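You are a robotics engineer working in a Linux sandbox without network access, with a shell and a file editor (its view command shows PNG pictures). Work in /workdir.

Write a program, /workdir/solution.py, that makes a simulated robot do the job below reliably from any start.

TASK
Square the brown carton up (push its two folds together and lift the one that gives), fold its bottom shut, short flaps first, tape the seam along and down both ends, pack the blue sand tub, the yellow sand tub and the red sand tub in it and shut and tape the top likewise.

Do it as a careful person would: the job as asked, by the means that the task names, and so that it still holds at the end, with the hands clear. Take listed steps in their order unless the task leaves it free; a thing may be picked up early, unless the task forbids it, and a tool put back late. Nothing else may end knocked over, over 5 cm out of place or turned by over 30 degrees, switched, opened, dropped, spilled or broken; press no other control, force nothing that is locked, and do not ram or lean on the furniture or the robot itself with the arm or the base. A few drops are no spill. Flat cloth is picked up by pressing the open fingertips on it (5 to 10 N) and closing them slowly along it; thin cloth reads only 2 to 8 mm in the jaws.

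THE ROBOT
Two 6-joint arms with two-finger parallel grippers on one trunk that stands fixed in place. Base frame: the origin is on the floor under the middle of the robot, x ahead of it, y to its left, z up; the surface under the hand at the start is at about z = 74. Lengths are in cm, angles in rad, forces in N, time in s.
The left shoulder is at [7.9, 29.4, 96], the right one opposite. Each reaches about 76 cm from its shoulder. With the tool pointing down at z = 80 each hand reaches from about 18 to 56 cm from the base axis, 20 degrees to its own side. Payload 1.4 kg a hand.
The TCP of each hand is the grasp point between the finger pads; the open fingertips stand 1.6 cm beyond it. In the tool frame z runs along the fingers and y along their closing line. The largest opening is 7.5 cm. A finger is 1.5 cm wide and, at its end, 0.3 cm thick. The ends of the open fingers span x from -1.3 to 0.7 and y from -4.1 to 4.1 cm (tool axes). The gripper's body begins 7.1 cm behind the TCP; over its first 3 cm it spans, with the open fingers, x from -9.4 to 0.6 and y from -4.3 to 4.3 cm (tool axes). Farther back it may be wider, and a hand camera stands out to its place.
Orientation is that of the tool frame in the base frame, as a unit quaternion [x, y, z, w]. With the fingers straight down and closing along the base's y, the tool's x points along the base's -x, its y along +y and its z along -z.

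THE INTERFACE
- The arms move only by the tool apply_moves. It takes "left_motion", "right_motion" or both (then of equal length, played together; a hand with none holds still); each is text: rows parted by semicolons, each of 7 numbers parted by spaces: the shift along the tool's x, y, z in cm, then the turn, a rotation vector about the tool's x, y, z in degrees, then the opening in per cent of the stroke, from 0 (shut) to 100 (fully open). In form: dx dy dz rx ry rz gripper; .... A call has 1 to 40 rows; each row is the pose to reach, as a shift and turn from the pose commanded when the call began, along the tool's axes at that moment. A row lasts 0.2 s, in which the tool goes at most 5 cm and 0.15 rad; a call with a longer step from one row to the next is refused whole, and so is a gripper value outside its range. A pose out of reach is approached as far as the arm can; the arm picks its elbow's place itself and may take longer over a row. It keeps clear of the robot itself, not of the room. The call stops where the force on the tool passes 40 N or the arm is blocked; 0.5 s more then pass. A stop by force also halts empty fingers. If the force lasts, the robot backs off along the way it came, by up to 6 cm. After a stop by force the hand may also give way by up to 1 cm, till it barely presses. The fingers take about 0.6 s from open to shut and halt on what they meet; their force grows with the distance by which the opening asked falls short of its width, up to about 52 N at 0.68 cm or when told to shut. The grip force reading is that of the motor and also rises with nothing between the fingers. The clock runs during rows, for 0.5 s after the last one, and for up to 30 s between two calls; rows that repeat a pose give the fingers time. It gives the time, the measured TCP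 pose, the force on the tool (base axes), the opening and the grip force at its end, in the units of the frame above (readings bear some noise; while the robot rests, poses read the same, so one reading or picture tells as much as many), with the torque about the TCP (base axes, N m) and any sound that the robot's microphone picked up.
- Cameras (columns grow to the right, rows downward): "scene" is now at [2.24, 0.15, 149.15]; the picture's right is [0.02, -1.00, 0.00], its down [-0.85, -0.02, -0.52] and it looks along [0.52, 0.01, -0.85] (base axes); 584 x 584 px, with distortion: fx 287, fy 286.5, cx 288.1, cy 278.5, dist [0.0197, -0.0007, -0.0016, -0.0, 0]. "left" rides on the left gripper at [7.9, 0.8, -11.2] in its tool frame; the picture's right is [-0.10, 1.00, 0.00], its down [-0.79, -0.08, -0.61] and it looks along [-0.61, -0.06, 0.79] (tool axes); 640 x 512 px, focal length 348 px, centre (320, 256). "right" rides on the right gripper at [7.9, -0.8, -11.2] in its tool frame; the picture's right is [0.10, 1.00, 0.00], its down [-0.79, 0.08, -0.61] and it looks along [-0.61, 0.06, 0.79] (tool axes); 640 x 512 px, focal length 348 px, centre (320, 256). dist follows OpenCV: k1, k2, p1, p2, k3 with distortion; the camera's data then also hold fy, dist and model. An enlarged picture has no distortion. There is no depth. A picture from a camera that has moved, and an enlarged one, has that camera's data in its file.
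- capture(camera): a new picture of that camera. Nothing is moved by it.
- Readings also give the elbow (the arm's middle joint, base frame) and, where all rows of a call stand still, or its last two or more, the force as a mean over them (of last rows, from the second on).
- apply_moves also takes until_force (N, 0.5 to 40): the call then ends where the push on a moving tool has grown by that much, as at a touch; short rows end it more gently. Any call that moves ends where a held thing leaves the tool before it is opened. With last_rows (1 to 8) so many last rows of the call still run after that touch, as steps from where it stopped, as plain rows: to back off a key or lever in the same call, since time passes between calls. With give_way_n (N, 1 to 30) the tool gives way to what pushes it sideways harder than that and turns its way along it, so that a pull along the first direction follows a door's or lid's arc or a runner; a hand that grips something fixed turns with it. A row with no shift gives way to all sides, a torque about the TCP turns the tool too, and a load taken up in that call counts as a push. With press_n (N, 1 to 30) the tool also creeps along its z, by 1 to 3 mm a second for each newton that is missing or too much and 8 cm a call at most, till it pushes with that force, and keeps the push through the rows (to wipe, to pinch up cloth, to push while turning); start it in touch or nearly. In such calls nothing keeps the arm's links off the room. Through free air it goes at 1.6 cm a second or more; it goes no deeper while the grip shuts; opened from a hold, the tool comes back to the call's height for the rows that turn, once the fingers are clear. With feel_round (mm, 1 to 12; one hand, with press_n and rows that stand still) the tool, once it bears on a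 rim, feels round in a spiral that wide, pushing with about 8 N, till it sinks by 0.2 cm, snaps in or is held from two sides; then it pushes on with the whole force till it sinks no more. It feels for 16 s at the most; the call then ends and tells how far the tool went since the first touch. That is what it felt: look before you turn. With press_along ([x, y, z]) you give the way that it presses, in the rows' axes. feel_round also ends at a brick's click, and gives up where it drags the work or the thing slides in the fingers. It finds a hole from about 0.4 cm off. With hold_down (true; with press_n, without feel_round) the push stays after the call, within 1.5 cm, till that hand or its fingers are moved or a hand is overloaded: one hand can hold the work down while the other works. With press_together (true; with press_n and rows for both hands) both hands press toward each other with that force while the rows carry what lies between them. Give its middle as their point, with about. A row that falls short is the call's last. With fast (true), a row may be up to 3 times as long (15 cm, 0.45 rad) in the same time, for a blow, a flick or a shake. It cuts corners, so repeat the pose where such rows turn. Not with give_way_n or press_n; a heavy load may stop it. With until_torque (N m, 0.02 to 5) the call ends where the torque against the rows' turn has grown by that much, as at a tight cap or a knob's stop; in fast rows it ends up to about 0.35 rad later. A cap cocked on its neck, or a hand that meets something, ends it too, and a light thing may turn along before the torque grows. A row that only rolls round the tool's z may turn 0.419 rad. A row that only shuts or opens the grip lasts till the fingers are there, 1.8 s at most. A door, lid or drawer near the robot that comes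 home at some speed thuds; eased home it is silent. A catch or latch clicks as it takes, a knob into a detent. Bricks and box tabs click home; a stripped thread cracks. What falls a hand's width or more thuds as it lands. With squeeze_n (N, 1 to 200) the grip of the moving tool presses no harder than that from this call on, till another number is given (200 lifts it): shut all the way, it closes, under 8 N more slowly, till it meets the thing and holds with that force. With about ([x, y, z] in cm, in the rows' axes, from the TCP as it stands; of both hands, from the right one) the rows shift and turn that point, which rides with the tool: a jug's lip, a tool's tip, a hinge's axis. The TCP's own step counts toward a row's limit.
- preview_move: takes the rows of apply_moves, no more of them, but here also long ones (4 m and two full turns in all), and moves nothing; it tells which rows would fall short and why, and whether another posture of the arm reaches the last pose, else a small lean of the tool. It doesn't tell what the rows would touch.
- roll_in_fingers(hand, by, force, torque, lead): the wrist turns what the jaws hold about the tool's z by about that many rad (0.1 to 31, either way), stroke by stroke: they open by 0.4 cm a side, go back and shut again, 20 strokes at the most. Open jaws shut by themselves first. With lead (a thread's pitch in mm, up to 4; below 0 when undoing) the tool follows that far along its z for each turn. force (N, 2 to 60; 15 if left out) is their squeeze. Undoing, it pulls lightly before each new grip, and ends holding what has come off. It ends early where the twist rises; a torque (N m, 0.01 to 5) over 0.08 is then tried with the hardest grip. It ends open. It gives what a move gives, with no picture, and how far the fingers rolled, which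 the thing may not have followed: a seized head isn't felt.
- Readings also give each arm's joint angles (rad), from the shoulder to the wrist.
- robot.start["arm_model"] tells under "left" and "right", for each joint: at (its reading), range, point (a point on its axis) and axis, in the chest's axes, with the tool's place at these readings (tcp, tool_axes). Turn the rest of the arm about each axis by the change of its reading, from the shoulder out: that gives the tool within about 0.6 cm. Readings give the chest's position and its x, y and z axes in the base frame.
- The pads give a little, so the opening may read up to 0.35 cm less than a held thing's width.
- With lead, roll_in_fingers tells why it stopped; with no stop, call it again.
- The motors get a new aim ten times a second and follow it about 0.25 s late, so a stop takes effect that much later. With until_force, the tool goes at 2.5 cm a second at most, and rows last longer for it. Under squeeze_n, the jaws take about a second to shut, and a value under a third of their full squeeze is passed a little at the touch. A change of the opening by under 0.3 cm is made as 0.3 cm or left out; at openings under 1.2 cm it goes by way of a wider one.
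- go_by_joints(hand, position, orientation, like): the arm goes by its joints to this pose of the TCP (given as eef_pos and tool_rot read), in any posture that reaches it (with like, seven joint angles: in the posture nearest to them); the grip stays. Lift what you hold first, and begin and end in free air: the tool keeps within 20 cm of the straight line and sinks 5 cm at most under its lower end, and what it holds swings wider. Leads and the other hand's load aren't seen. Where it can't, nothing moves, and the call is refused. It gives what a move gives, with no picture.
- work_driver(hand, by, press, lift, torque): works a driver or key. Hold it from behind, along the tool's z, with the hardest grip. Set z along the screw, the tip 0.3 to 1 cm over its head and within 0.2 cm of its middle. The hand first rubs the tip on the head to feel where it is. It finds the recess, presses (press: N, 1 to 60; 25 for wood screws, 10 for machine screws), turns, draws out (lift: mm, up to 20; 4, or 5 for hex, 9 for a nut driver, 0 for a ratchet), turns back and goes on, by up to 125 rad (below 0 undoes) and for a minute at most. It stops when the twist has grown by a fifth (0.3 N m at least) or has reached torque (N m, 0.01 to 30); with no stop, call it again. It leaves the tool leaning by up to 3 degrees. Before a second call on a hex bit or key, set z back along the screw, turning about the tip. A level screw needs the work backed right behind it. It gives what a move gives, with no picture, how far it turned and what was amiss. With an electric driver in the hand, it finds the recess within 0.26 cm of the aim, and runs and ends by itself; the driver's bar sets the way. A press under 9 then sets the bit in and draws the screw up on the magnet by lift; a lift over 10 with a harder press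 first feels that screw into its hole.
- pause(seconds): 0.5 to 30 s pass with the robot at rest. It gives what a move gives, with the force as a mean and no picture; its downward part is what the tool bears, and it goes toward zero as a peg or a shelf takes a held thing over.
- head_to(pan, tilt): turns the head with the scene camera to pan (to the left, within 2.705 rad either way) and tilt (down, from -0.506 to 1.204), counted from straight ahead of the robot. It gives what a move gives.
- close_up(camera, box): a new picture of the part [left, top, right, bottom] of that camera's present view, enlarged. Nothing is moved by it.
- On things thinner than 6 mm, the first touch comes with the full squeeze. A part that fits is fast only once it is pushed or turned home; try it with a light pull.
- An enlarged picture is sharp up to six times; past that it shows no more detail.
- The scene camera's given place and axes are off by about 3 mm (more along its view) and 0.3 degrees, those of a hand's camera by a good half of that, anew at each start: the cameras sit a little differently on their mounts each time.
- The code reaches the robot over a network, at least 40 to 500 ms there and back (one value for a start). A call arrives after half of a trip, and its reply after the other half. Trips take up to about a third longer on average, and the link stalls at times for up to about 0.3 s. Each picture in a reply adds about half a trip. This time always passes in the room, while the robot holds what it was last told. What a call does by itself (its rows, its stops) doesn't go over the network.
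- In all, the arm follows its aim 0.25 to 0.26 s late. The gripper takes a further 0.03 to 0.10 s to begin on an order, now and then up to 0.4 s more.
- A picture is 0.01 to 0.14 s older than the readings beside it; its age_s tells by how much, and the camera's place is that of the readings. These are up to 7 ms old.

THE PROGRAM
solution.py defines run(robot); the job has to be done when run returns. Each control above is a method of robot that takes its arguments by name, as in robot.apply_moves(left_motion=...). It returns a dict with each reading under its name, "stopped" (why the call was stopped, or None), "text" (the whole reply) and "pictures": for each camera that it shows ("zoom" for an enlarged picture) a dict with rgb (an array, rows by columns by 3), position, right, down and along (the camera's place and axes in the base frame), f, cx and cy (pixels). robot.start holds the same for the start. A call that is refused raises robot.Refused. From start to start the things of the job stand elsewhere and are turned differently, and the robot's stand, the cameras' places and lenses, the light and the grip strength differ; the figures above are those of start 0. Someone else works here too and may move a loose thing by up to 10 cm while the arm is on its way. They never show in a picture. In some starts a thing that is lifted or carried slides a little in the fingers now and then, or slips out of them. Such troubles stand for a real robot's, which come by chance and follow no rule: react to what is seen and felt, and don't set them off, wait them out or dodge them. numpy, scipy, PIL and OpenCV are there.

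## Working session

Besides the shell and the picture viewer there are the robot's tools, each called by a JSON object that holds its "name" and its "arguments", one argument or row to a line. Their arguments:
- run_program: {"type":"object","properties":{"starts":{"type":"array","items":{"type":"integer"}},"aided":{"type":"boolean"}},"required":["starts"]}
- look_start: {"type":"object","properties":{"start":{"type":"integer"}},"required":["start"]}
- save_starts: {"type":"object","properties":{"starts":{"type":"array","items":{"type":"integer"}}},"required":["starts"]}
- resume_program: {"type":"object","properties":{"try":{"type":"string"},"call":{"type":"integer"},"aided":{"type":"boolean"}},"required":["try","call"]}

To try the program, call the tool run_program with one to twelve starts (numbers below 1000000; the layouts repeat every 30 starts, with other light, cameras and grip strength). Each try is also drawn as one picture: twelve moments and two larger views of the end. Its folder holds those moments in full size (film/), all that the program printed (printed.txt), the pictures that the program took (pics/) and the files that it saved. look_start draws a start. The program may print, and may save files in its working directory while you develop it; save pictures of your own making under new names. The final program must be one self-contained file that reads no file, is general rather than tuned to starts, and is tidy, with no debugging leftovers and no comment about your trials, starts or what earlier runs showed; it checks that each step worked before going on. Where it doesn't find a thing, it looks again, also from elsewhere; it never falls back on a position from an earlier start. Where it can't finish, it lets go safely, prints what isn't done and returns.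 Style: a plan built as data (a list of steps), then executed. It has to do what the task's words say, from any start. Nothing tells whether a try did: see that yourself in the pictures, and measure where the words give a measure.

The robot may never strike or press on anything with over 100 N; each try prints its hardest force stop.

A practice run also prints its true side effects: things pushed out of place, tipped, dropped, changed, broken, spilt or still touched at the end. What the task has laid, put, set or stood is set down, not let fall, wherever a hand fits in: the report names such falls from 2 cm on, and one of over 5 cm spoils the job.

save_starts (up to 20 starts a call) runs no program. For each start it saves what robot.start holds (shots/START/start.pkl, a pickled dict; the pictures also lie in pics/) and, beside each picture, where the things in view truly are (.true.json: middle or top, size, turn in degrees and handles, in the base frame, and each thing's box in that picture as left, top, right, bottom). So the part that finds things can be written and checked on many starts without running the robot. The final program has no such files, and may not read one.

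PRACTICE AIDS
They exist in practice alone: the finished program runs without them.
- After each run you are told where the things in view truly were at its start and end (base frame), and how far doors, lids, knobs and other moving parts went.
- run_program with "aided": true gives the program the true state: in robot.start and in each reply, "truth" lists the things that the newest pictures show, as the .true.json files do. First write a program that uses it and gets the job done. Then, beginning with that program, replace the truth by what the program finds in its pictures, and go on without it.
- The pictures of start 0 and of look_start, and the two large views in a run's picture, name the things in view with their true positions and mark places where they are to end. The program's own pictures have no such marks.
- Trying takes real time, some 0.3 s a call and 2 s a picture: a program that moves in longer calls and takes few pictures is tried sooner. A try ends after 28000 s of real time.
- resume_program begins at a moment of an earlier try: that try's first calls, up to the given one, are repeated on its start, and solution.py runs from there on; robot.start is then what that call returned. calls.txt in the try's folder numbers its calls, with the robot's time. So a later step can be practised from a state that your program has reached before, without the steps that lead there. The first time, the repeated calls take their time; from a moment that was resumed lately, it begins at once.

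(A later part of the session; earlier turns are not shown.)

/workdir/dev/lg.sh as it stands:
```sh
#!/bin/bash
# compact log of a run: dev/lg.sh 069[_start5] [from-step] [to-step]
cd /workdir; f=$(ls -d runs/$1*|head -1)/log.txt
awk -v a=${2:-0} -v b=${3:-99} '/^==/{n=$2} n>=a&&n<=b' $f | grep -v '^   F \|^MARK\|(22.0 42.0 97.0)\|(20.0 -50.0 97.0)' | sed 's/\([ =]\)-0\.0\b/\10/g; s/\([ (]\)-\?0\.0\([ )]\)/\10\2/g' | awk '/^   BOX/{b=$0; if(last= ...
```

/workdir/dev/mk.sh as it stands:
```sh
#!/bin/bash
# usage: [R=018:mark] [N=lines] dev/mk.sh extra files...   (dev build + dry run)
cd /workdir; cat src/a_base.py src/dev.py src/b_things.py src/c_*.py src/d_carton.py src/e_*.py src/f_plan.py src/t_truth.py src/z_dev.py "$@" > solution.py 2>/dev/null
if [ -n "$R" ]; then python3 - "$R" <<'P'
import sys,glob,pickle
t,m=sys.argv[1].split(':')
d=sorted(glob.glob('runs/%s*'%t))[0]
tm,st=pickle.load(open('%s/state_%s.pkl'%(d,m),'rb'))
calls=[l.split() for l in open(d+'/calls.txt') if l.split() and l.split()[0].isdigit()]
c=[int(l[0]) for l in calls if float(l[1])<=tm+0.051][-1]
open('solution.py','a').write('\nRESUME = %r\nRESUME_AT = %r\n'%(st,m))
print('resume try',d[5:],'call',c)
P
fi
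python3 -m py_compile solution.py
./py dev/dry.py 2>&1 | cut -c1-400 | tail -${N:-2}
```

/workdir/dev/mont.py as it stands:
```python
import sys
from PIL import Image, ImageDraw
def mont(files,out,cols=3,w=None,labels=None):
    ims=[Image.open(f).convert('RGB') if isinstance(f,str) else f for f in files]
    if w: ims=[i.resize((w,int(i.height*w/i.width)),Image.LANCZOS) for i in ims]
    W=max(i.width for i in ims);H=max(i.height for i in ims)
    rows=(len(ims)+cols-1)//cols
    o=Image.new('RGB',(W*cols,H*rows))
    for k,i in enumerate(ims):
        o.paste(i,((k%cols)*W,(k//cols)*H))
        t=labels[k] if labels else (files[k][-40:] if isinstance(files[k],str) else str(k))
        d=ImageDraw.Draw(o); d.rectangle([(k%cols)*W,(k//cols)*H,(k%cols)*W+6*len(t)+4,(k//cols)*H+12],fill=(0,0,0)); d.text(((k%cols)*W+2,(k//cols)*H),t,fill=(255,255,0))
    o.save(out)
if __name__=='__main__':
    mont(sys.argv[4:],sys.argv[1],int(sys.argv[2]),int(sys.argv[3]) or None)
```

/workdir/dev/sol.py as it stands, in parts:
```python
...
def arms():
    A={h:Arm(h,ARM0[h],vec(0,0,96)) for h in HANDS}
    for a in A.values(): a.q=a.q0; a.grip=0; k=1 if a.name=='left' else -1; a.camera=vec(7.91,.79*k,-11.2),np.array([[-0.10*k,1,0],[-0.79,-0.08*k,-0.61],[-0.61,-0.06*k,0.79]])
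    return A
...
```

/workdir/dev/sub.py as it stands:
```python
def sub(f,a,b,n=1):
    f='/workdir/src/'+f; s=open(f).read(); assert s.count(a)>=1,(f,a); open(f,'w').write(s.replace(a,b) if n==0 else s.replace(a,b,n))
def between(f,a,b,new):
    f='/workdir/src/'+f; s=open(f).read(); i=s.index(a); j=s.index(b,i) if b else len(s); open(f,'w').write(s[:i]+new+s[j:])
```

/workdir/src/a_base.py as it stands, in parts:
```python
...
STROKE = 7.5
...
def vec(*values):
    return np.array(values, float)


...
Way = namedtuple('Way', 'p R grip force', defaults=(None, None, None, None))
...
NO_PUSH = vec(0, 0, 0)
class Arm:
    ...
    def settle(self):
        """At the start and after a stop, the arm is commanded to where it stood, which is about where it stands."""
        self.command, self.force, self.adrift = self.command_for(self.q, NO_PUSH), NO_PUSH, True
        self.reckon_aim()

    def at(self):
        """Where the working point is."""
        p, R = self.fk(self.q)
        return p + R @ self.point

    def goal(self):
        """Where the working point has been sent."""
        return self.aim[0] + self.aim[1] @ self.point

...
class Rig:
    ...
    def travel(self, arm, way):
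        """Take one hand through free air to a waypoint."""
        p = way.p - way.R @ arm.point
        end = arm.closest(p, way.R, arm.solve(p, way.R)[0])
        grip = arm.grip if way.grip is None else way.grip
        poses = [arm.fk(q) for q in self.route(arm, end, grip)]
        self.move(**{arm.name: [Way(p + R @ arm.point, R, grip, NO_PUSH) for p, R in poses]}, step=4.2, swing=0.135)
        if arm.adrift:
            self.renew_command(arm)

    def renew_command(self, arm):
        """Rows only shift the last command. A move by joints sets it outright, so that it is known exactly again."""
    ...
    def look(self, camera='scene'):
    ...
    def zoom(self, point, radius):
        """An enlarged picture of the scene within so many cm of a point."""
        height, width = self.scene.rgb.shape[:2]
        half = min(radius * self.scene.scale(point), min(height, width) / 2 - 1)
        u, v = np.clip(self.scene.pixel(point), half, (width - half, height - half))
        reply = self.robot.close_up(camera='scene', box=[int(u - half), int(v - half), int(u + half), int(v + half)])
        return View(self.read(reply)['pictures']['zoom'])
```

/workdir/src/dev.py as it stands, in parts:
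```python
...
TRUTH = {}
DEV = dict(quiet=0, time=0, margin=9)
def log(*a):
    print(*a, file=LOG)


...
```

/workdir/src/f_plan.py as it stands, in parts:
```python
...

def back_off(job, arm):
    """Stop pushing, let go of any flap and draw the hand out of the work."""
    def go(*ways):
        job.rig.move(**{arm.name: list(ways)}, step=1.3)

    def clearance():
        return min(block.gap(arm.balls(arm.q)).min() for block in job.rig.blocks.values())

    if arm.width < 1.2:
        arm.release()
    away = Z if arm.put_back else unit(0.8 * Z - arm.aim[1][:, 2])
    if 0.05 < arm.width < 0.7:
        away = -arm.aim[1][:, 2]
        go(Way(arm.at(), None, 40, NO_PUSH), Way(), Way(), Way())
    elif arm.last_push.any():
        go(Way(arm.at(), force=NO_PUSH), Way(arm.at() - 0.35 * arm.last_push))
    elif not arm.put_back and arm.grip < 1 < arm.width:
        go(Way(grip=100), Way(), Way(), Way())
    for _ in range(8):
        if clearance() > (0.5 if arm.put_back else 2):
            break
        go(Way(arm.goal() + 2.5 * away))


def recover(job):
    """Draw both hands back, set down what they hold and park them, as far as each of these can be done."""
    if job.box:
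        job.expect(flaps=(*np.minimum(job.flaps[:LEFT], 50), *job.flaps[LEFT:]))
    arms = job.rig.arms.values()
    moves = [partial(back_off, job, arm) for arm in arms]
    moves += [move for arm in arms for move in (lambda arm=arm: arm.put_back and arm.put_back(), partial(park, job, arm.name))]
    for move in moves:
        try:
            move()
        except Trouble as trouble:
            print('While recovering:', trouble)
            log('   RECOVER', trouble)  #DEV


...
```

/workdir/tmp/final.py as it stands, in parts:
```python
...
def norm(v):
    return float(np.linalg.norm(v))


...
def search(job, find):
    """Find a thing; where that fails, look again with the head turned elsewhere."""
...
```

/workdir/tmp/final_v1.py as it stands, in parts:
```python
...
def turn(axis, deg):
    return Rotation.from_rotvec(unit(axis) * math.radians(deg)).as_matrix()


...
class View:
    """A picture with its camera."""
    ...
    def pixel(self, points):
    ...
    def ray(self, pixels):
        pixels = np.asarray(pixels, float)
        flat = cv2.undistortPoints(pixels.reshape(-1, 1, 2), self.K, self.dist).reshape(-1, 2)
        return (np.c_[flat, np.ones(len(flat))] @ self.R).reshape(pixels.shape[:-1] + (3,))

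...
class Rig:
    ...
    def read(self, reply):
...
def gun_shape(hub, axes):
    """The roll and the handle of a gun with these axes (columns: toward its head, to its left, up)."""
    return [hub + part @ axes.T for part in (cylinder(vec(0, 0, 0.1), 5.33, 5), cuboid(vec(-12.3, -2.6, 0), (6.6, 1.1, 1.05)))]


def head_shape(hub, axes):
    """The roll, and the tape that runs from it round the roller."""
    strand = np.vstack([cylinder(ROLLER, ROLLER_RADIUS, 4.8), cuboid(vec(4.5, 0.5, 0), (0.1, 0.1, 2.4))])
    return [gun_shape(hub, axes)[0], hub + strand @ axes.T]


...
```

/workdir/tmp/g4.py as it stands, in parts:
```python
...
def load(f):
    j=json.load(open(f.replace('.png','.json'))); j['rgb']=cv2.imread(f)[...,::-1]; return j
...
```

```bash
cd /workdir; cat > tmp/t.py <<'P'
import re,glob,numpy as np
for f in sorted(glob.glob('runs/09[5-9]*/log.txt')+glob.glob('runs/10*/log.txt')):
    step=None; out={'l':[], 'r':[]}
    for l in open(f):
        if l.startswith('=='): step=l.split()[1]
        for h,pat in (('l',r'l \(22.0 42.0 97.0\) e\((.*?)\)'),('r',r'r \(20.0 -50.0 97.0\) e\((.*?)\)')):
            m=re.search(pat,l)
            if m: out[h].append((step,np.array(m.group(1).split(),float)))
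    s=''
    for h,v in out.items():
        if len(v)<5: continue
        n=np.array([np.linalg.norm(e) for _,e in v])
        s+=' %s med %.1f max %.1f@%s'%(h,np.median(n),n.max(),v[n.argmax()][0])
        if n.max()>0.9: s+=' '+' '.join('%s:%.1f'%(a[0],b) for a,b in zip(v,n))
    if s: print(f[5:-8],s)
P
./py tmp/t.py | cut -c1-260
```

```text
095_start13  l med 0.1 max 0.3@25 r med 0.2 max 0.2@5
095_start16  l med 0.3 max 0.5@21 r med 0.2 max 0.5@6
095_start18  l med 0.2 max 0.2@4 r med 0.2 max 0.3@5
095_start19  l med 0.2 max 0.3@7 r med 0.2 max 0.3@13
095_start21  l med 0.2 max 0.4@17 r med 0.2 max 0.4@20
095_start24  l med 0.2 max 0.4@13 r med 0.2 max 0.3@5
095_start26  l med 0.2 max 0.6@14 r med 0.2 max 0.4@20
095_start3  l med 0.1 max 0.3@16 r med 0.2 max 0.4@25
096_start28  l med 0.2 max 0.6@13 r med 0.2 max 0.4@12
096_start29  l med 0.2 max 0.3@7 r med 0.1 max 0.3@13
096_start30  l med 0.2 max 0.4@1 r med 0.2 max 0.3@13
096_start32  l med 0.2 max 0.3@1 r med 0.2 max 0.3@6
096_start35  l med 0.2 max 0.4@7 r med 0.2 max 0.3@24
096_start37  l med 0.2 max 0.5@9 r med 0.2 max 0.3@13
096_start38  l med 0.2 max 0.3@6 r med 0.2 max 0.4@5
096_start41  l med 0.2 max 0.5@9 r med 0.2 max 1.9@10 0:0.1 2:0.1 2:0.4 3:0.2 4:0.2 5:0.1 6:0.2 7:0.2 10:1.9 10:0.1 11:0.1 12:0.2 13:0.2 14:0.2 15:0.4 16:0.1 17:0.1 18:0.3 19:0.1 20:0.3 21:0.2 24:0.2 25:0.4 26:0.4
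096_start44  l med 0.2 max 0.4@17 r med 0.2 max 0.3@12
096_start47  l med 0.4 max 1.4@3 0:0.2 1:0.2 1:0.4 3:0.4 4:0.2 3:1.4 4:0.3 6:0.4 7:0.4 8:0.6 9:0.4 11:0.2 12:0.4 13:0.2 14:0.5 16:0.4 19:0.4 20:0.1 21:0.5 22:0.3 24:0.2 25:0.3 r med 0.2 max 0.6@3
096_start49  l med 0.2 max 0.3@12 r med 0.2 max 0.3@5
096_start53  l med 0.2 max 0.4@4 r med 0.2 max 0.5@12
097_start31  l med 0.2 max 0.5@9 r med 0.2 max 0.4@20
097_start33  l med 0.2 max 0.4@20 r med 0.2 max 1.1@18 0:0.2 2:0.1 2:0.2 3:0.2 4:0.2 5:0.1 6:0.2 7:0.1 10:0.2 11:0.2 12:0.2 13:0.1 14:0.3 15:0.3 16:0.2 17:0.3 18:1.1 18:0.2 19:0.0 20:0.2 21:0.1 24:0.2 25:0.2 26:0.1
097_start34  l med 0.2 max 0.4@22 r med 0.1 max 0.4@13
097_start36  l med 0.2 max 0.5@22 r med 0.2 max 0.4@13
097_start39  l med 0.2 max 0.3@14 r med 0.2 max 0.4@13
097_start40  l med 0.2 max 0.5@1 r med 0.2 max 0.6@15
097_start42  l med 0.2 max 0.5@13 r med 0.2 max 0.4@21
097_start43  l med 0.2 max 0.4@8 r med 0.2 max 0.4@14
097_start45  l med 0.2 max 0.3@16 r med 0.1 max 0.2@2
097_start46  l med 0.2 max 0.4@12 r med 0.2 max 0.4@11
097_start48  l med 0.2 max 0.3@13 r med 0.1 max 0.2@16
097_start50  l med 0.2 max 0.4@20 r med 0.2 max 0.5@17
098_start40  r med 0.2 max 0.3@17
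099_start40  l med 0.2 max 0.4@17 r med 0.2 max 0.3@18
100_start51  l med 0.2 max 0.4@8 r med 0.2 max 0.4@11
100_start52  l med 0.2 max 0.3@22 r med 0.2 max 0.3@21
100_start54  l med 0.2 max 0.5@8 r med 0.2 max 0.4@4
100_start55  l med 0.2 max 0.4@22 r med 0.2 max 0.4@4
100_start56  l med 0.2 max 0.4@9 r med 0.2 max 0.3@15
100_start57  l med 0.1 max 0.3@9 r med 0.2 max 0.3@13
100_start58  l med 0.1 max 1.0@13 0:0.1 1:0.1 1:0.1 4:0.1 6:0.2 7:0.1 8:0.1 9:0.3 11:0.3 12:0.2 13:1.0 14:0.1 16:0.2 17:0.1 19:0.1 20:0.2 21:0.2 22:0.2 24:0.1 25:0.1 r med 0.1 max 0.2@13
100_start59  l med 0.1 max 0.3@8 r med 0.2 max 0.3@5
100_start62  l med 0.2 max 0.4@8 r med 0.2 max 0.5@13
100_start65  l med 0.2 max 0.4@20 r med 0.2 max 0.5@7
100_start66  l med 0.1 max 0.3@12 r med 0.1 max 0.2@4
100_start68  l med 0.2 max 0.5@14 r med 0.2 max 0.5@13
101_start57  l med 0.2 max 0.3@12 r med 0.2 max 0.3@13
101_start60  l med 0.2 max 0.4@3 r med 0.1 max 0.3@4
101_start61  l med 0.2 max 0.3@6 r med 0.2 max 0.4@11
101_start63  l med 0.2 max 0.5@9 r med 0.2 max 0.4@18
101_start64  l med 0.2 max 0.4@8 r med 0.2 max 0.4@21
101_start66  l med 0.2 max 0.3@16 r med 0.2 max 0.2@3
101_start67  l med 0.2 max 0.3@25 r med 0.2 max 0.3@6
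101_start69  l med 0.2 max 0.5@8 r med 0.2 max 0.4@26
101_start70  l med 0.2 max 0.4@17 r med 0.2 max 0.3@24
101_start71  l med 0.2 max 0.4@12 r med 0.2 max 0.4@16
101_start72  l med 0.2 max 0.6@8 r med 0.2 max 0.5@11
101_start73  l med 0.1 max 0.4@21 r med 0.2 max 0.4@4
102_start66  l med 0.1 max 0.2@21 r med 0.1 max 0.2@26
105_start137  l med 0.3 max 0.4@13 r med 0.2 max 0.4@16
105_start138  l med 0.2 max 0.5@25 r med 0.2 max 0.5@5
```

```bash
cd /workdir; cat > tmp/t.py <<'P'
import glob,numpy as np,cv2,json
from PIL import Image
fs=sorted(glob.glob('runs/104_start138/pics/*scene.png'))
ref=np.array(Image.open('runs/104_start138/pics/164_scene.png').convert('L')) if True else None
T=ref[190:330,470:570]
for f in fs:
    im=np.array(Image.open(f).convert('L'))
    r=cv2.matchTemplate(im[170:350,450:584],T,cv2.TM_CCOEFF_NORMED)
    y,x=np.unravel_index(r.argmax(),r.shape)
    print(f[-13:-10],(x-20,y-20),round(float(r.max()),2),end='; ')
P
ls runs/104_start138/pics/*scene.png | xargs -n1 basename | tr '\n' ' '; ./py tmp/t.py | sed 's/np.int64//g'
```

```text
000_scene.png 007_scene.png 008_scene.png 009_scene.png 010_scene.png 011_scene.png 013_scene.png 014_scene.png 015_scene.png 016_scene.png 050_scene.png 099_scene.png 115_scene.png 133_scene.png 135_scene.png 164_scene.png 166_scene.png 178_scene.png 180_scene.png 195_scene.png 197_scene.png 225_scene.png 227_scene.png 238_scene.png 240_scene.png 251_scene.png 253_scene.png 268_scene.png 270_scene.png 272_scene.png 280_scene.png 286_scene.png 288_scene.png 290_scene.png 301_scene.png 330_scene.png 333_scene.png 335_scene.png 337_scene.png 339_scene.png 347_scene.png 353_scene.png 355_scene.png 357_scene.png 368_scene.png 398_scene.png 401_scene.png 403_scene.png 405_scene.png 407_scene.png 416_scene.png 422_scene.png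 424_scene.png 426_scene.png 437_scene.png 482_scene.png 485_scene.png 493_scene.png 499_scene.png 501_scene.png 518_scene.png 520_scene.png 531_scene.png 533_scene.png 546_scene.png 548_scene.png 550_scene.png 551_scene.png 552_scene.png 563_scene.png 577_scene.png 580_scene.png 582_scene.png 583_scene.png 597_scene.png 600_scene.png 602_scene.png 613_scene.png 627_scene.png 630_scene.png 653_scene.png 655_scene.png 670_scene.png 672_scene.png 682_scene.png 684_scene.png 686_scene.png 688_scene.png 696_scene.png 702_scene.png 704_scene.png 706_scene.png 717_scene.png 762_scene.png 765_scene.png 779_scene.png 781_scene.png 000 ((14), (20)) 0.25; 007 ((-6), (-4)) 0.94; 008 ((-6), (-4)) 0.94; 009 ((-6), (-4)) 0.94; 010 ((-6), (-4)) 0.94; 011 ((-6), (-4)) 0.94; 013 ((-6), (-4)) 0.94; 014 ((-6), (-4)) 0.94; 015 ((-6), (-4)) 0.94; 016 ((-6), (-4)) 0.94; 050 ((-6), (-4)) 0.94; 099 ((4), (-1)) 0.96; 115 ((-1), (-1)) 0.99; 133 ((-1), (0)) 0.99; 135 ((-1), (0)) 0.99; 164 ((0), (0)) 1.0; 166 ((0), (0)) 1.0; 178 ((0), (-1)) 0.99; 180 ((0), (-1)) 0.99; 195 ((-1), (0)) 0.99; 197 ((-1), (0)) 0.99; 225 ((-1), (-1)) 0.99; 227 ((-1), (-1)) 0.99; 238 ((0), (-1)) 0.99; 240 ((0), (-1)) 0.99; 251 ((0), (-1)) 1.0; 253 ((0), (-1)) 1.0; 268 ((-2), (-6)) 0.98; 270 ((-2), (-6)) 0.98; 272 ((-2), (-6)) 0.98; 280 ((-14), (20)) 0.58; 286 ((-4), (-4)) 0.95; 288 ((-4), (-4)) 0.96; 290 ((-4), (-4)) 0.96; 301 ((11), (-18)) 0.56; 330 ((-3), (-7)) 0.97; 333 ((-3), (-7)) 0.97; 335 ((-3), (-7)) 0.97; 337 ((-3), (-7)) 0.97; 339 ((-3), (-7)) 0.97; 347 ((-15), (20)) 0.58; 353 ((-3), (-4)) 0.96; 355 ((-3), (-4)) 0.97; 357 ((-3), (-4)) 0.97; 368 ((11), (-11)) 0.55; 398 ((-1), (0)) 0.99; 401 ((-1), (0)) 0.99; 403 ((-1), (0)) 0.99; 405 ((-1), (0)) 0.99; 407 ((-1), (0)) 0.99; 416 ((-13), (20)) 0.58; 422 ((-1), (-2))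 0.99; 424 ((-1), (-2)) 0.99; 426 ((-1), (-2)) 0.99; 437 ((12), (-17)) 0.55; 482 ((0), (0)) 1.0; 485 ((0), (0)) 1.0; 493 ((14), (-4)) 0.53; 499 ((-1), (1)) 1.0; 501 ((-1), (1)) 1.0; 518 ((0), (-1)) 0.99; 520 ((0), (0)) 1.0; 531 ((-1), (-1)) 0.99; 533 ((-1), (-1)) 0.99; 546 ((0), (-1)) 0.99; 548 ((0), (-1)) 1.0; 550 ((0), (-1)) 1.0; 551 ((0), (-1)) 1.0; 552 ((0), (-1)) 1.0; 563 ((0), (-1)) 1.0; 577 ((0), (0)) 0.99; 580 ((0), (1)) 1.0; 582 ((0), (1)) 1.0; 583 ((0), (1)) 1.0; 597 ((0), (0)) 0.99; 600 ((0), (0)) 0.99; 602 ((0), (0)) 0.99; 613 ((0), (0)) 1.0; 627 ((-1), (0)) 1.0; 630 ((-1), (0)) 1.0; 653 ((-1), (0)) 0.99; 655 ((-1), (0)) 0.99; 670 ((-1), (1)) 1.0; 672 ((-1), (1)) 1.0; 682 ((-1), (1)) 1.0; 684 ((-1), (1)) 1.0; 686 ((-1), (1)) 1.0; 688 ((-1), (1)) 1.0; 696 ((-20), (20)) 0.6; 702 ((-1), (0)) 1.0; 704 ((-1), (0)) 1.0; 706 ((-1), (0)) 1.0; 717 ((9), (-16)) 0.56; 762 ((-1), (-1)) 0.99; 765 ((-1), (-1)) 0.99; 779 ((0), (-1)) 0.99; 781 ((0), (-1)) 0.99; 
```

```bash
cd /workdir; cat > solution.py <<'P'
def run(robot):
    print(robot.start['text'][:1500])
P
sed -n 218,232p runs/104_start138/calls.txt;  W=170 dev/lg.sh 105_start138 10 10
```

```text
218 468.5 s close_up
219 474.9 s apply_moves
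220 475.0 s capture
221 476.4 s apply_moves
222 477.9 s apply_moves
223 479.5 s apply_moves
224 483.0 s apply_moves
225 484.6 s apply_moves
226 485.3 s apply_moves
227 486.1 s apply_moves
228 487.2 s apply_moves
229 488.4 s apply_moves
230 493.2 s apply_moves
231 493.3 s capture
232 493.4 s close_up
== 10 lay the gun ready for the bottom
   GUN 66.0 -53.2 yaw 6.0 misfit 0.09
   SEEN red tape gun  (62.3 -54.5) 
   share 1 (24.1 0 -51.7) 0.2
t480 r (52.8 -57.2 82.9) e(-0.1 0.1 0.1) w6.0 
   HAND gun [11 11 11 11 11 11 11 12 12] (-0.4 -0.4 -0.4 -0.4 -0.4 -0.4 -0.4 -0.5 -0.5)
t482 r (55.8 -57.3 76.6) e(-0.2 0 0.2) w6.0 
t483 r (55.8 -57.3 76.6) e(-0.1 -0.1 0.3) w2.2 
t484 r (55.8 -57.3 80.6) e(-0.1 -0.1 -0.4) w2.2 
t487 r (48.7 -54.4 81.6) e(0 0.2 -0.1) w2.2 
t489 r (48.7 -54.4 77.1) e(0.1 0 0.4) w2.2 
t492 r (48.8 -54.5 76.5) e(0.1 0 0.2) w6.0 
t493 r (46.9 -56.8 82.9) e(-0.1 0.2 -0.2) w6.0 
   GUN 53.4 -44.1 yaw 53.1 misfit 0.09
   SEEN red tape gun  (51.8 -47.7) err (0 0.2) 0.1
   GUN 53.3 -44.1 yaw 53.1 misfit 0.09
   SEEN red tape gun  (51.8 -47.7) err (0 0.2) 0.1
```

{"name": "resume_program", "arguments": {
  "try": "104_start138",
  "call": 224,
  "aided": true
}}

```text
start 138: the program ran to its end; ended at 483 s after 0 calls; force stops 0; side effects: tape gun is still touched; picture: runs/107_start138/film.png
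truly, at the start (base frame, cm): blue sand tub middle [46.9, 14.5, 76.5], turned -98.0 degrees; brown carton inside top [42.9, -18.3, 81.8], turned -89.0 degrees; yellow sand tub middle [51.4, 5.8, 76.5], turned -61.0 degrees; red sand tub middle [56.1, 14.5, 76.5], turned -92.0 degrees; brown carton left bottom flap middle [38.9, -14.8, 74.8], turned to 0.0 degrees (shut 90.0, open 0.0); brown carton front bottom flap middle [38.5, -18.3, 74.2], turned to 0.0 degrees (shut 90.0, open 0.0); brown carton left wall middle [47.3, -14.7, 74.8], turned to 2.0 degrees (shut 90.0, open 0.0); brown carton back bottom flap middle [38.7, -33.3, 75.1], turned to 0.0 degrees (shut 90.0, open 0.0); brown carton back wall middle [47.6, -33.2, 75.1], turned to 178.0 degrees (shut 90.0, open 0.0); brown carton left top flap middle [55.8, -14.6, 74.8], turned to 0.0 degrees (shut 90.0, open 0.0); brown carton front top flap middle [56.3, -18.1, 74.2], turned to 0.0 degrees (shut 90.0, open 0.0); brown carton back top flap middle [56.4, -33.1, 75.1], turned to 0.0 degrees (shut 90.0, open 0.0); folded yellow t-shirt middle [51.8, 35.8, 77.1], turned -89.0 degrees; folded yellow t-shirt middle [52.9, 35.1, 75.0], turned -91.0 degrees; order tray middle [51.7, 10.6, 74.6], turned -80.0 degrees
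truly, at the end (base frame, cm): brown carton middle [37.5, -21.1, 86.6], turned -87.0 degrees; blue sand tub middle [46.9, 14.5, 76.5], turned -98.0 degrees; yellow sand tub middle [51.4, 5.8, 76.5], turned -61.0 degrees; red sand tub middle [56.1, 14.5, 76.5], turned -92.0 degrees; red tape gun middle [52.8, -48.5, 82.0], turned 53.0 degrees; tea towel middle [52.7, -73.9, 76.1], its own corners [[41.5, -74.5, 74.1], [50.6, -78.7, 74.1], [65.5, -76.2, 74.1], [51.2, -76.6, 79.9]], 20% lying open; brown carton right top flap middle [45.8, -32.1, 78.2], turned to -0.0 degrees (shut 90.0, open 0.0); brown carton right wall middle [45.8, -32.1, 86.6], turned to 87.8 degrees (shut 90.0, open 0.0); brown carton right bottom flap middle [45.7, -28.3, 91.3], turned to 90.4 degrees (shut 90.0, open 0.0); green fabric paint middle [78.0, -37.0, 77.9], turned -90.0 degrees; brown carton back wall middle [52.9, -20.9, 86.6], turned to 92.2 degrees (shut 90.0, open 0.0); brown carton back bottom flap middle [50.1, -21.0, 94.3], turned to 46.8 degrees (shut 90.0, open 0.0); brown carton front top flap middle [37.6, -21.1, 77.8], turned to 0.6 degrees (shut 90.0, open 0.0); folded yellow t-shirt middle [51.8, 35.8, 77.1], turned -89.0 degrees; brown carton front bottom flap middle [40.3, -20.9, 94.4], turned to 46.2 degrees (shut 90.0, open 0.0); folded yellow t-shirt middle [52.9, 35.1, 75.0], turned -91.0 degrees
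truly, parts that move: brown carton left bottom flap turns from 90 (shut) to 0 (open) degrees: 0 at the start, 0 to 144.4 on the way, 88.5 at the end; brown carton front bottom flap turns from 90 (shut) to 0 (open) degrees: 0 at the start, -35 to 80.6 on the way, 46.2 at the end; brown carton left wall turns from 90 (shut) to 0 (open) degrees: 2 at the start, 2 to 135 on the way, 87.8 at the end; brown carton back bottom flap turns from 90 (shut) to 0 (open) degrees: 0 at the start, -19.4 to 80.9 on the way, 46.8 at the end; brown carton back wall turns from 90 (shut) to 0 (open) degrees: 178 at the start, 45 to 178 on the way, 92.2 at the end; brown carton left top flap turns from 90 (shut) to 0 (open) degrees: 0 at the start, 0 to 0 on the way, 0 at the end; brown carton front top flap turns from 90 (shut) to 0 (open) degrees: 0 at the start, -1.7 to 5 on the way, 0.6 at the end; brown carton back top flap turns from 90 (shut) to 0 (open) degrees: 0 at the start, 0 to 4.1 on the way, 1.3 at the end
time: 483.0
left_eef_pos: [21.77, 41.69, 98.28]
left_tool_rot: [-0.284, 0.939, 0.071, 0.179]
left_ft_force: [0.4, -0.5, -0.1]
left_wrist_torque: [-0.02, -0.01, 0.0]
left_width: 2.97
left_grip_force: 0.0
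left_joint angles: [-0.614, -0.489, 0.0, 2.187, 1.058, 1.592, -0.03]
left_elbow: [-2.51, 23.99, 119.3]
right_eef_pos: [48.35, -55.24, 80.73]
right_tool_rot: [-0.454, 0.878, 0.054, 0.144]
right_ft_force: [7.0, -4.2, -3.1]
right_wrist_torque: [-0.35, 0.22, -0.06]
right_width: 2.19
right_grip_force: 53.9
right_joint angles: [-0.553, 0.962, 0.0, 1.082, 1.04, 1.269, -1.499]
right_elbow: [26.11, -42.4, 111.09]
right joints allow a turn about the tool's z of: [3.665, -0.524]
chest position: [0.01, 0.01, 96.0]
chest axes: [[1.0, 0.0, -0.0001], [0.0, 1.0, 0.0], [0.0001, 0.0, 1.0]]
head pan, tilt: [-0.351, 0.949]
```

```bash
cd /workdir; cp -r src tmp/src_v1
cat > tmp/e.py <<'P'
from sub import *
sub('a_base.py', """        if arm.adrift:
            self.renew_command(arm)
""", """        log('   OFF %.2f' % norm(arm.at() - arm.goal()))  #DEV
        if arm.adrift or norm(arm.at() - arm.goal()) > 0.8:
            self.renew_command(arm)
""")
sub('f_plan.py', '''def back_off(job, arm):
    """Stop pushing, let go of any flap and draw the hand out of the work."""
''', '''def back_off(job, arm, push):
    """Let go of any flap, and draw the hand back against its last push and out of the work."""
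''')
sub('f_plan.py', '''        go(Way(arm.at(), None, 40, NO_PUSH), Way(), Way(), Way())
    elif arm.last_push.any():
        go(Way(arm.at(), force=NO_PUSH), Way(arm.at() - 0.35 * arm.last_push))
''', '''        go(Way(arm.at(), None, 40, NO_PUSH), Way(), Way(), Way())
    elif push.any():
        go(Way(arm.at() - 0.35 * push, force=NO_PUSH))
''')
sub('f_plan.py', '''    """Draw both hands back, set down what they hold and park them, as far as each of these can be done."""
''', '''    """Stop both pushes at once, draw the hands back, set down what they hold and park them, as far as each can be done."""
''')
sub('f_plan.py', '''    moves = [partial(back_off, job, arm) for arm in arms]
''', '''    moves = [partial(job.rig.move, **{arm.name: Way(arm.at(), force=NO_PUSH) for arm in arms})]
    moves += [partial(back_off, job, arm, arm.last_push) for arm in arms]
''')
P
PYTHONPATH=dev ./py tmp/e.py
cat > tmp/x2.py <<'P'
STOP, DEV_ONCE = None, 1
_resume = resume
def resume(job):
    k = _resume(job)
    if DEV.get('dry'): return 99
    rig = job.rig
    for arm in rig.arms.values():
        arm.grip = arm.width / STROKE * 100; arm.settle()
    rig.look()
    for r in (24, 16):
        rig.zoom(vec(58, -59, 79), r)
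    log(TRUTH.get('red tape gun'))
    return 99
P
R=105_start137:11 dev/mk.sh tmp/x2.py
```

```text
resume try 105_start137 call 249
The carton is packed and taped.
DRY OK arms gap 99.0 time 0 cpu 0.0
```

{"name": "resume_program", "arguments": {
  "try": "104_start137",
  "call": 272,
  "aided": true
}}

```text
start 137: the program ran to its end; ended at 573 s after 5 calls; force stops 0; side effects: none; picture: runs/108_start137/film.png
truly, at the start (base frame, cm): brown carton middle [54.2, -23.5, 74.2], turned -105.0 degrees; blue sand tub middle [49.8, 7.0, 76.5], turned -88.0 degrees; brown carton inside top [49.9, -22.3, 81.8], turned -105.0 degrees; yellow sand tub middle [55.7, -0.9, 76.5], turned -51.0 degrees; red sand tub middle [58.8, 8.5, 76.5], turned -81.0 degrees; order tray middle [55.2, 4.0, 74.6], turned -69.0 degrees; brown carton left bottom flap middle [47.0, -17.9, 74.8], turned to 0.0 degrees (shut 90.0, open 0.0); brown carton front bottom flap middle [45.7, -21.2, 74.2], turned to 0.0 degrees (shut 90.0, open 0.0); brown carton back bottom flap middle [41.7, -35.6, 75.1], turned to 0.0 degrees (shut 90.0, open 0.0); brown carton left wall middle [55.2, -20.1, 74.8], turned to 2.0 degrees (shut 90.0, open 0.0); folded yellow t-shirt middle [56.8, 30.8, 77.1], turned -89.0 degrees; folded yellow t-shirt middle [57.9, 30.1, 75.0], turned -91.0 degrees; brown carton back wall middle [50.3, -38.0, 75.1], turned to 178.0 degrees (shut 90.0, open 0.0); brown carton left top flap middle [63.3, -22.3, 74.8], turned to 0.0 degrees (shut 90.0, open 0.0); brown carton front top flap middle [62.8, -25.8, 74.2], turned to 0.0 degrees (shut 90.0, open 0.0)
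truly, at the end (base frame, cm): brown carton middle [45.5, -29.1, 86.6], turned -47.0 degrees; blue sand tub middle [49.8, 7.0, 76.5], turned -88.0 degrees; yellow sand tub middle [55.8, -0.2, 76.5], turned -54.0 degrees; red sand tub middle [58.8, 8.5, 76.5], turned -81.0 degrees; brown carton front bottom flap middle [47.7, -27.1, 94.0], turned to 52.3 degrees (shut 90.0, open 0.0); brown carton front top flap middle [45.5, -29.1, 77.8], turned to 1.1 degrees (shut 90.0, open 0.0); brown carton left bottom flap middle [46.1, -18.6, 91.5], turned to 87.6 degrees (shut 90.0, open 0.0); brown carton right bottom flap middle [56.2, -29.4, 91.3], turned to 90.6 degrees (shut 90.0, open 0.0); folded yellow t-shirt middle [56.8, 30.8, 77.1], turned -89.0 degrees; red tape gun middle [58.4, -59.1, 78.9], turned -179.0 degrees; brown carton left wall middle [43.5, -15.8, 86.6], turned to 89.3 degrees (shut 90.0, open 0.0); folded yellow t-shirt middle [57.9, 30.1, 75.0], turned -91.0 degrees; brown carton right wall middle [58.8, -32.2, 86.6], turned to 89.3 degrees (shut 90.0, open 0.0); brown carton back bottom flap middle [54.6, -20.9, 94.0], turned to 52.4 degrees (shut 90.0, open 0.0)
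truly, parts that move: brown carton left bottom flap turns from 90 (shut) to 0 (open) degrees: 0 at the start, -0.5 to 140.1 on the way, 87.6 at the end; brown carton front bottom flap turns from 90 (shut) to 0 (open) degrees: 0 at the start, -34.9 to 90.2 on the way, 52.3 at the end; brown carton back bottom flap turns from 90 (shut) to 0 (open) degrees: 0 at the start, -19.4 to 90.3 on the way, 52.4 at the end; brown carton left wall turns from 90 (shut) to 0 (open) degrees: 2 at the start, 2 to 135 on the way, 89.3 at the end; brown carton back wall turns from 90 (shut) to 0 (open) degrees: 178 at the start, 45 to 178 on the way, 90.7 at the end; brown carton left top flap turns from 90 (shut) to 0 (open) degrees: 0 at the start, 0 to 0 on the way, 0 at the end; brown carton front top flap turns from 90 (shut) to 0 (open) degrees: 0 at the start, -2.6 to 3.6 on the way, 1.1 at the end; brown carton back top flap turns from 90 (shut) to 0 (open) degrees: 0 at the start, 0 to 3.9 on the way, 0.4 at the end
The carton is packed and taped.
```

```bash
cd /workdir; cat runs/108_start137/log.txt; ls runs/108_start137/pics; ./py dev/mont.py tmp/m.png 2 800 $(ls runs/108_start137/pics/*zoom.png | tail -2)
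```

```text
{'name': 'red tape gun', 'centre': [58.4, -59.1, 78.9], 'size': [30.7, 12.5, 5.8], 'yaw': -179.0, 'tilt': 90, 'foot_top_z': [67.6, 90.3], 'handles': [[67.8, -58.9, 77.2]]}
318_scene.json
318_scene.png
319_scene.json
319_scene.png
320_zoom.json
320_zoom.png
321_zoom.json
321_zoom.png
```

View /workdir/tmp/m.png

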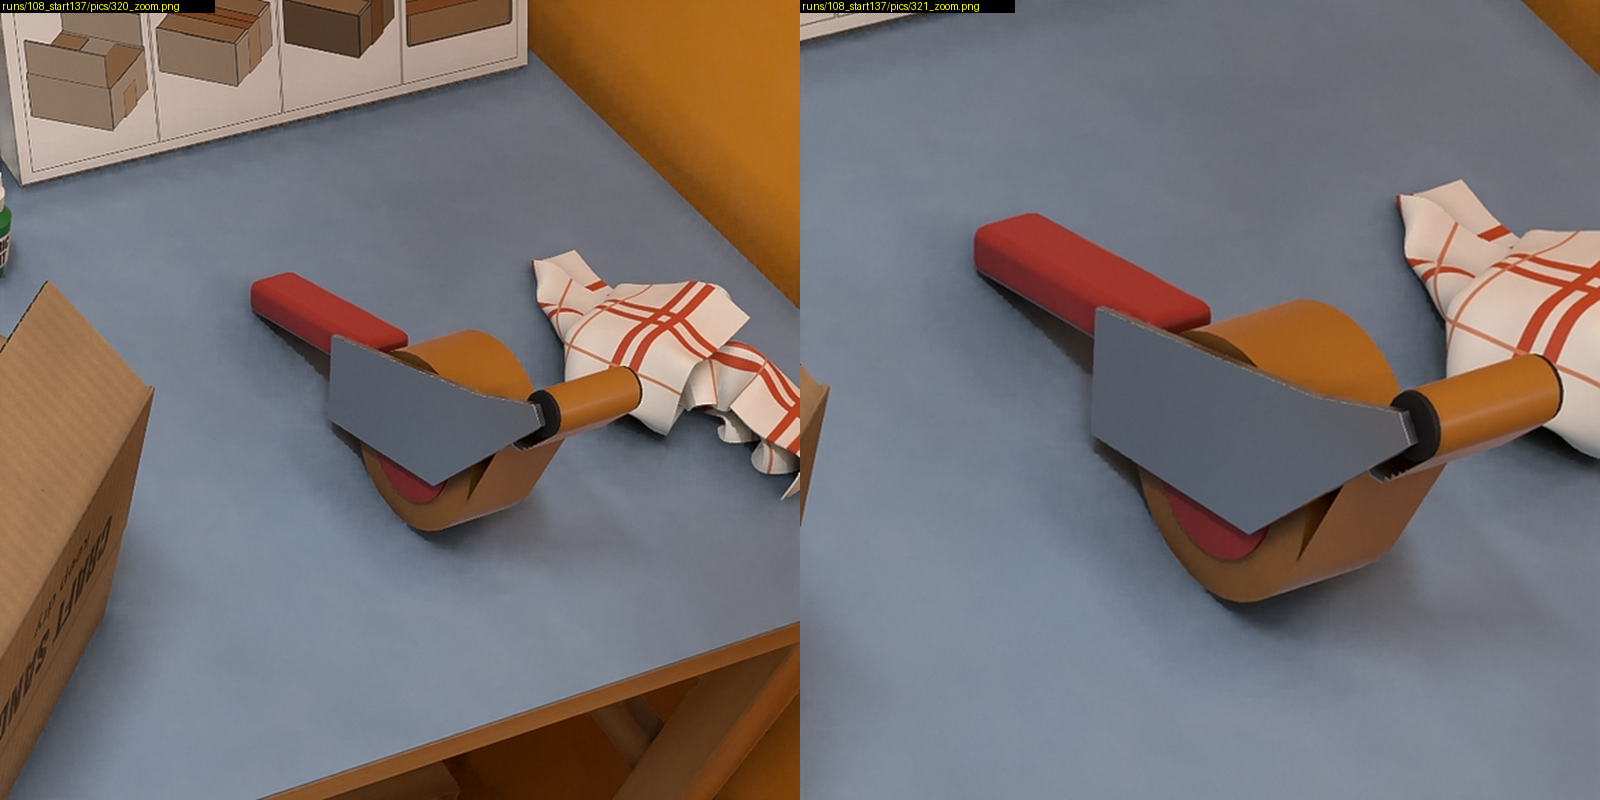

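```bash
cd /workdir; cat > tmp/t.py <<'P'
import json,sys,glob,numpy as np,cv2
from PIL import Image
g={'__name__':'lib'}; exec(compile(open('/workdir/tmp/final_v1.py').read(),'s','exec'),g); globals().update(g)
def V(f):
    return View(dict(json.load(open(f[:-4]+'.json')),rgb=np.array(Image.open(f).convert('RGB'))))
v=V('runs/108_start137/pics/321_zoom.png')
A=turn(Z,181)@turn(Y,-20.5)@turn(X,-90)
hub=vec(58.4,-59.1,78.9)-A@vec(-3.8,-0.95,0); print(hub)
k=584/800
for px in [(1097,307),(1093,437),(1250,533),(1411,445),(1401,412),(1315,392)]:
    d=v.ray(vec(px[0]-800,px[1])*k); n=A[:,2]; t=((hub-2.9*n)-v.p)@n/(d@n); print(np.round((v.p+t*d-hub)@A,1))
im=cv2.resize(v.rgb,None,fx=1.5,fy=1.5)
for P in gun_shape(hub,A)+head_shape(hub,A): cv2.polylines(im,[cv2.convexHull(np.round(v.pixel(P)*1.5*16).astype(np.int32))],True,(0,255,0),1,cv2.LINE_AA,4)
Image.fromarray(im).save('tmp/m.png')
P
./py tmp/t.py; grep -n "def slide_flat" -A42 src/d_carton.py; grep -n "gun" src/d_carton.py src/e_pack.py; cat dev/dry.py | head -70
```

```text
[ 54.50854145 -59.16792566  79.34094947]
[-7.1 -4.6 -2.9]
[-6.9  1.1 -2.9]
[ 3.4  0.8 -2.9]
[11.3 -6.2 -2.9]
[10.6 -7.1 -2.9]
[ 6.2 -6.1 -2.9]
18:def slide_flat(job):
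19-    """Press a fingertip of each hand on the flat carton, and draw it to the place where it is squared."""
20-    if flat_is_in_place(job):
21-        return
22-    rig, flat = job.rig, job.box
23-    rig.left.point = rig.right.point = TIP
24-    grips = {hand: (on_flat(job, flat, hand) - flat.centre) @ turn(Z, flat.yaw) for hand in HANDS}
25-    leans = {}
26-
27-    def place(hand, share):
28-        centre, yaw = (a + share * (b - a) for a, b in zip(flat, job.flat))
29-        return centre + turn(Z, yaw) @ grips[hand]
30-
31-    def tip(hand, share, above=0.0, push=0.0, drag=0.0):
32-        at, onward = place(hand, share), place(hand, share + 0.1) - place(hand, share - 0.1)
33-        R = lean(heading(at - rig.arms[hand].points[0]), *leans[hand])
34-        return Way(at + above * Z, R, 0, drag * onward / max(norm(onward), 0.4) - push * Z)
35-
36-    for hand, arm in rig.arms.items():
37-        for leans[hand] in GRIPPING_LEANS:
38-            if arm.ease([tip(hand, share, above) for share in (0, 1) for above in (0, 4)]) > 0.18:
39-                break
40-        log('   lean', hand, leans[hand], arm.ease([tip(hand, share, above) for share in (0, 1) for above in (0, 4)]))  #DEV
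41-        rig.travel(arm, tip(hand, 0, 4))
42-    confirm_box(job)
43-    rig.move(**{hand: [tip(hand, 0), tip(hand, 0, 0, 7)] for hand in HANDS}, step=0.5)
44-    rig.follow(only=X + Y, **{hand: [tip(hand, share, 0, 7, 1.5) for share in (0.2, 0.4, 0.6, 0.8, 1, 1)] for hand in HANDS})
45-    rig.move(**{hand: [Way(arm.at(), force=NO_PUSH), Way(arm.at() + 4 * Z)] for hand, arm in rig.arms.items()})
46-    job.expect(box=job.flat)
47-    park(job)
48-
49-
50-def pin_flat(job, place, s, n):
51-    """Slide the left fingertips onto the rim by which the lower layer juts out, and press that down."""
52-    rig, arm = job.rig, job.rig.left
53-    place = level(place, rig.feel(arm, place + 0.7 * Z) + 0.3)
54-    rig.follow(only=Z, left=[Way(place + ahead * n, force=NO_PUSH) for ahead in (0, 0, 0.6, 1.2, 1.8, 2.4)])
55-    rig.move(left=Way(place + 3.2 * n - 1.2 * Z), step=0.5)
56-    landing = arm.at()
57-    if (landing - place)[2] > 0.7:
58-        raise Trouble('the left finger has missed the rim of the lower layer')
59-    rig.move(left=Way(landing, force=1.5 * n - 2.7 * s - 10 * Z))
60-    log('   PIN', f1(landing - place), f1(arm.at() - landing))  #DEV
import sys,os,pickle,time,traceback
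import numpy as np
from scipy.spatial.transform import Rotation as Rot
os.makedirs('/tmp/dry',exist_ok=True); os.chdir('/tmp/dry')
g={'__name__':'lib'}; exec(compile(open('/workdir/solution.py').read(),'solution.py','exec'),g)
HANDS=g['HANDS']; vec=g['vec']; Z=g['Z']; Box=g['Box']
class Fake:
    class Refused(Exception): pass
    def __init__(s):
        s.start=pickle.load(open('/workdir/shots/28/start.pkl','rb'))
        s.now=dict(s.start); s.now['stopped']=None; s.now['text']=''
        s.kin={h:g['Arm'](h,s.start['arm_model'][h],vec(0,0,96)) for h in HANDS}
        s.q={h:s.kin[h].q0.copy() for h in HANDS}
        s.cmd={h:s.kin[h].chain(s.q[h])[:2] for h in HANDS}
        s.gap=99; s.rows={h:[] for h in HANDS}; s.true={}
    def put(s,h,p,R,q):
        s.q[h]=q; s.cmd[h]=(p,R); s.now[h+'_eef_pos']=p; s.now[h+'_tool_rot']=Rot.from_matrix(R).as_quat(); s.now[h+'_joint angles']=np.insert(q,2,0)
    def apply_moves(s,**k):
        rows={h:[np.array(r.split(),float) for r in k[h+'_motion'].split(';')] for h in HANDS if h+'_motion' in k}
        base=dict(s.cmd); n=len(next(iter(rows.values()))); arms=g['DEV']['rig'].arms; worst=99
        for i in range(n):
            for h in rows:
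                r=rows[h][i]; p0,R0=base[h]; prev=s.cmd[h]
                p=p0+R0@r[:3]; R=R0@Rot.from_rotvec(np.radians(r[3:6])).as_matrix()
                assert np.linalg.norm(p-prev[0])<=5.001 and np.linalg.norm(g['rotvec'](prev[1].T@R))<=.1501,'step'
                s.put(h,p,R,s.kin[h].ik(p,R,s.q[h])[0]); s.now[h+'_width']=round(max(r[6]*.075,g['DEV'].get('width',{}).get(h,0)),2)
            if s.rows:
                for h in rows: s.true[h]=s.rows[h].pop(0) if s.rows[h] else (print("   DIVIDED",h) or s.true[h])
            a,b=[arms[h].balls(s.true.get(h,s.q[h])) for h in HANDS]
            Dm=np.linalg.norm(a[:,None,:3]-b[None,:,:3],axis=2)-a[:,None,3]-b[None,:,3]
            if Dm.min()<worst: worst=Dm.min(); pair=tuple(int(t) for t in np.unravel_index(Dm.argmin(),Dm.shape))
        for h in rows:
            p,R=s.kin[h].chain(s.true[h])[:2]; s.now[h+'_eef_pos']=p; s.now[h+'_tool_rot']=Rot.from_matrix(R).as_quat(); s.now[h+'_joint angles']=np.insert(s.true[h],2,0)
        if worst<3: print('   arms gap %.1f'%worst,'%d/%d'%pair)
        s.gap=min(s.gap,worst)
        s.now['time']+=n*.2+.5
        return dict(s.now,text='')
    def pause(s,seconds): s.now['time']+=seconds; return dict(s.now)
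    def capture(s,camera): return dict(s.now,pictures={camera:s.start['pictures'][camera]})
    def close_up(s,camera,box): return dict(s.now,pictures={'zoom':s.start['pictures'][camera]})
    def go_by_joints(s,**k): return dict(s.now)
    def head_to(s,**k): return dict(s.now)
r=Fake()
dr=g['dev_row']
ALL=[]
g['dev_row']=lambda a,q,m:(dr(a,q,m),r.rows[a.name].append(q),ALL.append((a.name,q,a.point)))
if 'RESUME' in g:
    st=pickle.loads(g['RESUME'])
    for h in HANDS:
        a=st['arms'][h]; r.put(h,*a['command'],r.kin[h].ik(*a['command'],a['q'])[0])
    r.start=dict(r.now,pictures=r.start['pictures'])
LAY=pickle.load(open('/workdir/dev/layouts.pkl','rb'))[int(os.environ.get('L',28))]
D=vec(*LAY['d'],0); Block=g['Block']
def see_table(job):
    job.edge=35+D[0]; job.right_end=-85; job.table=np.zeros(3)
    job.rig.blocks['table']=Block(vec(job.edge+50,0,64),0,vec(50,120,10)); job.rig.blocks['boards']=Block(vec(job.edge+58,0,74),0,vec(20,120,60))
def see_tray(job): job.rig.blocks['tray']=Block(vec(*LAY['tray'][:2],74),LAY['tray'][2],vec(9.5,9.5,1.2))
RNG=np.random.default_rng(int(os.environ.get('SEED',0))); NOISE=float('SEED' in os.environ)
if NOISE:
    for c in LAY['tubs']:
        if RNG.random()<.3:
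            for _ in range(50):
                p=np.array(LAY['tubs'][c][:2])+RNG.uniform(3,10)*g['toward'](RNG.uniform(0,360))[:2]
                if min(np.hypot(*(p-np.array(LAY['tubs'][o][:2]))) for o in LAY['tubs'] if o!=c)>5.5 and np.abs((p-LAY['tray'][:2])@g['turn'](Z,LAY['tray'][2])[:2,:2]).max()<7: LAY['tubs'][c]=vec(*p,76); break
    def noisy(f,dyaw,sd):
        def h(job,*a):
            f(job,*a); job.expect(box=Box(job.box.centre+vec(*RNG.normal(0,sd,2),0),job.box.yaw+RNG.normal(dyaw,2.5)))
        return h
    def cal(job,hand):
        a=job.rig.arms[hand]; a.dq=np.radians(RNG.normal(0,1,6)*(.8,.8,.8,2.5,2.5,2.5)); a.dp=RNG.normal(0,1,3)*(1.2,.5,.5); a.reckon_aim()
```

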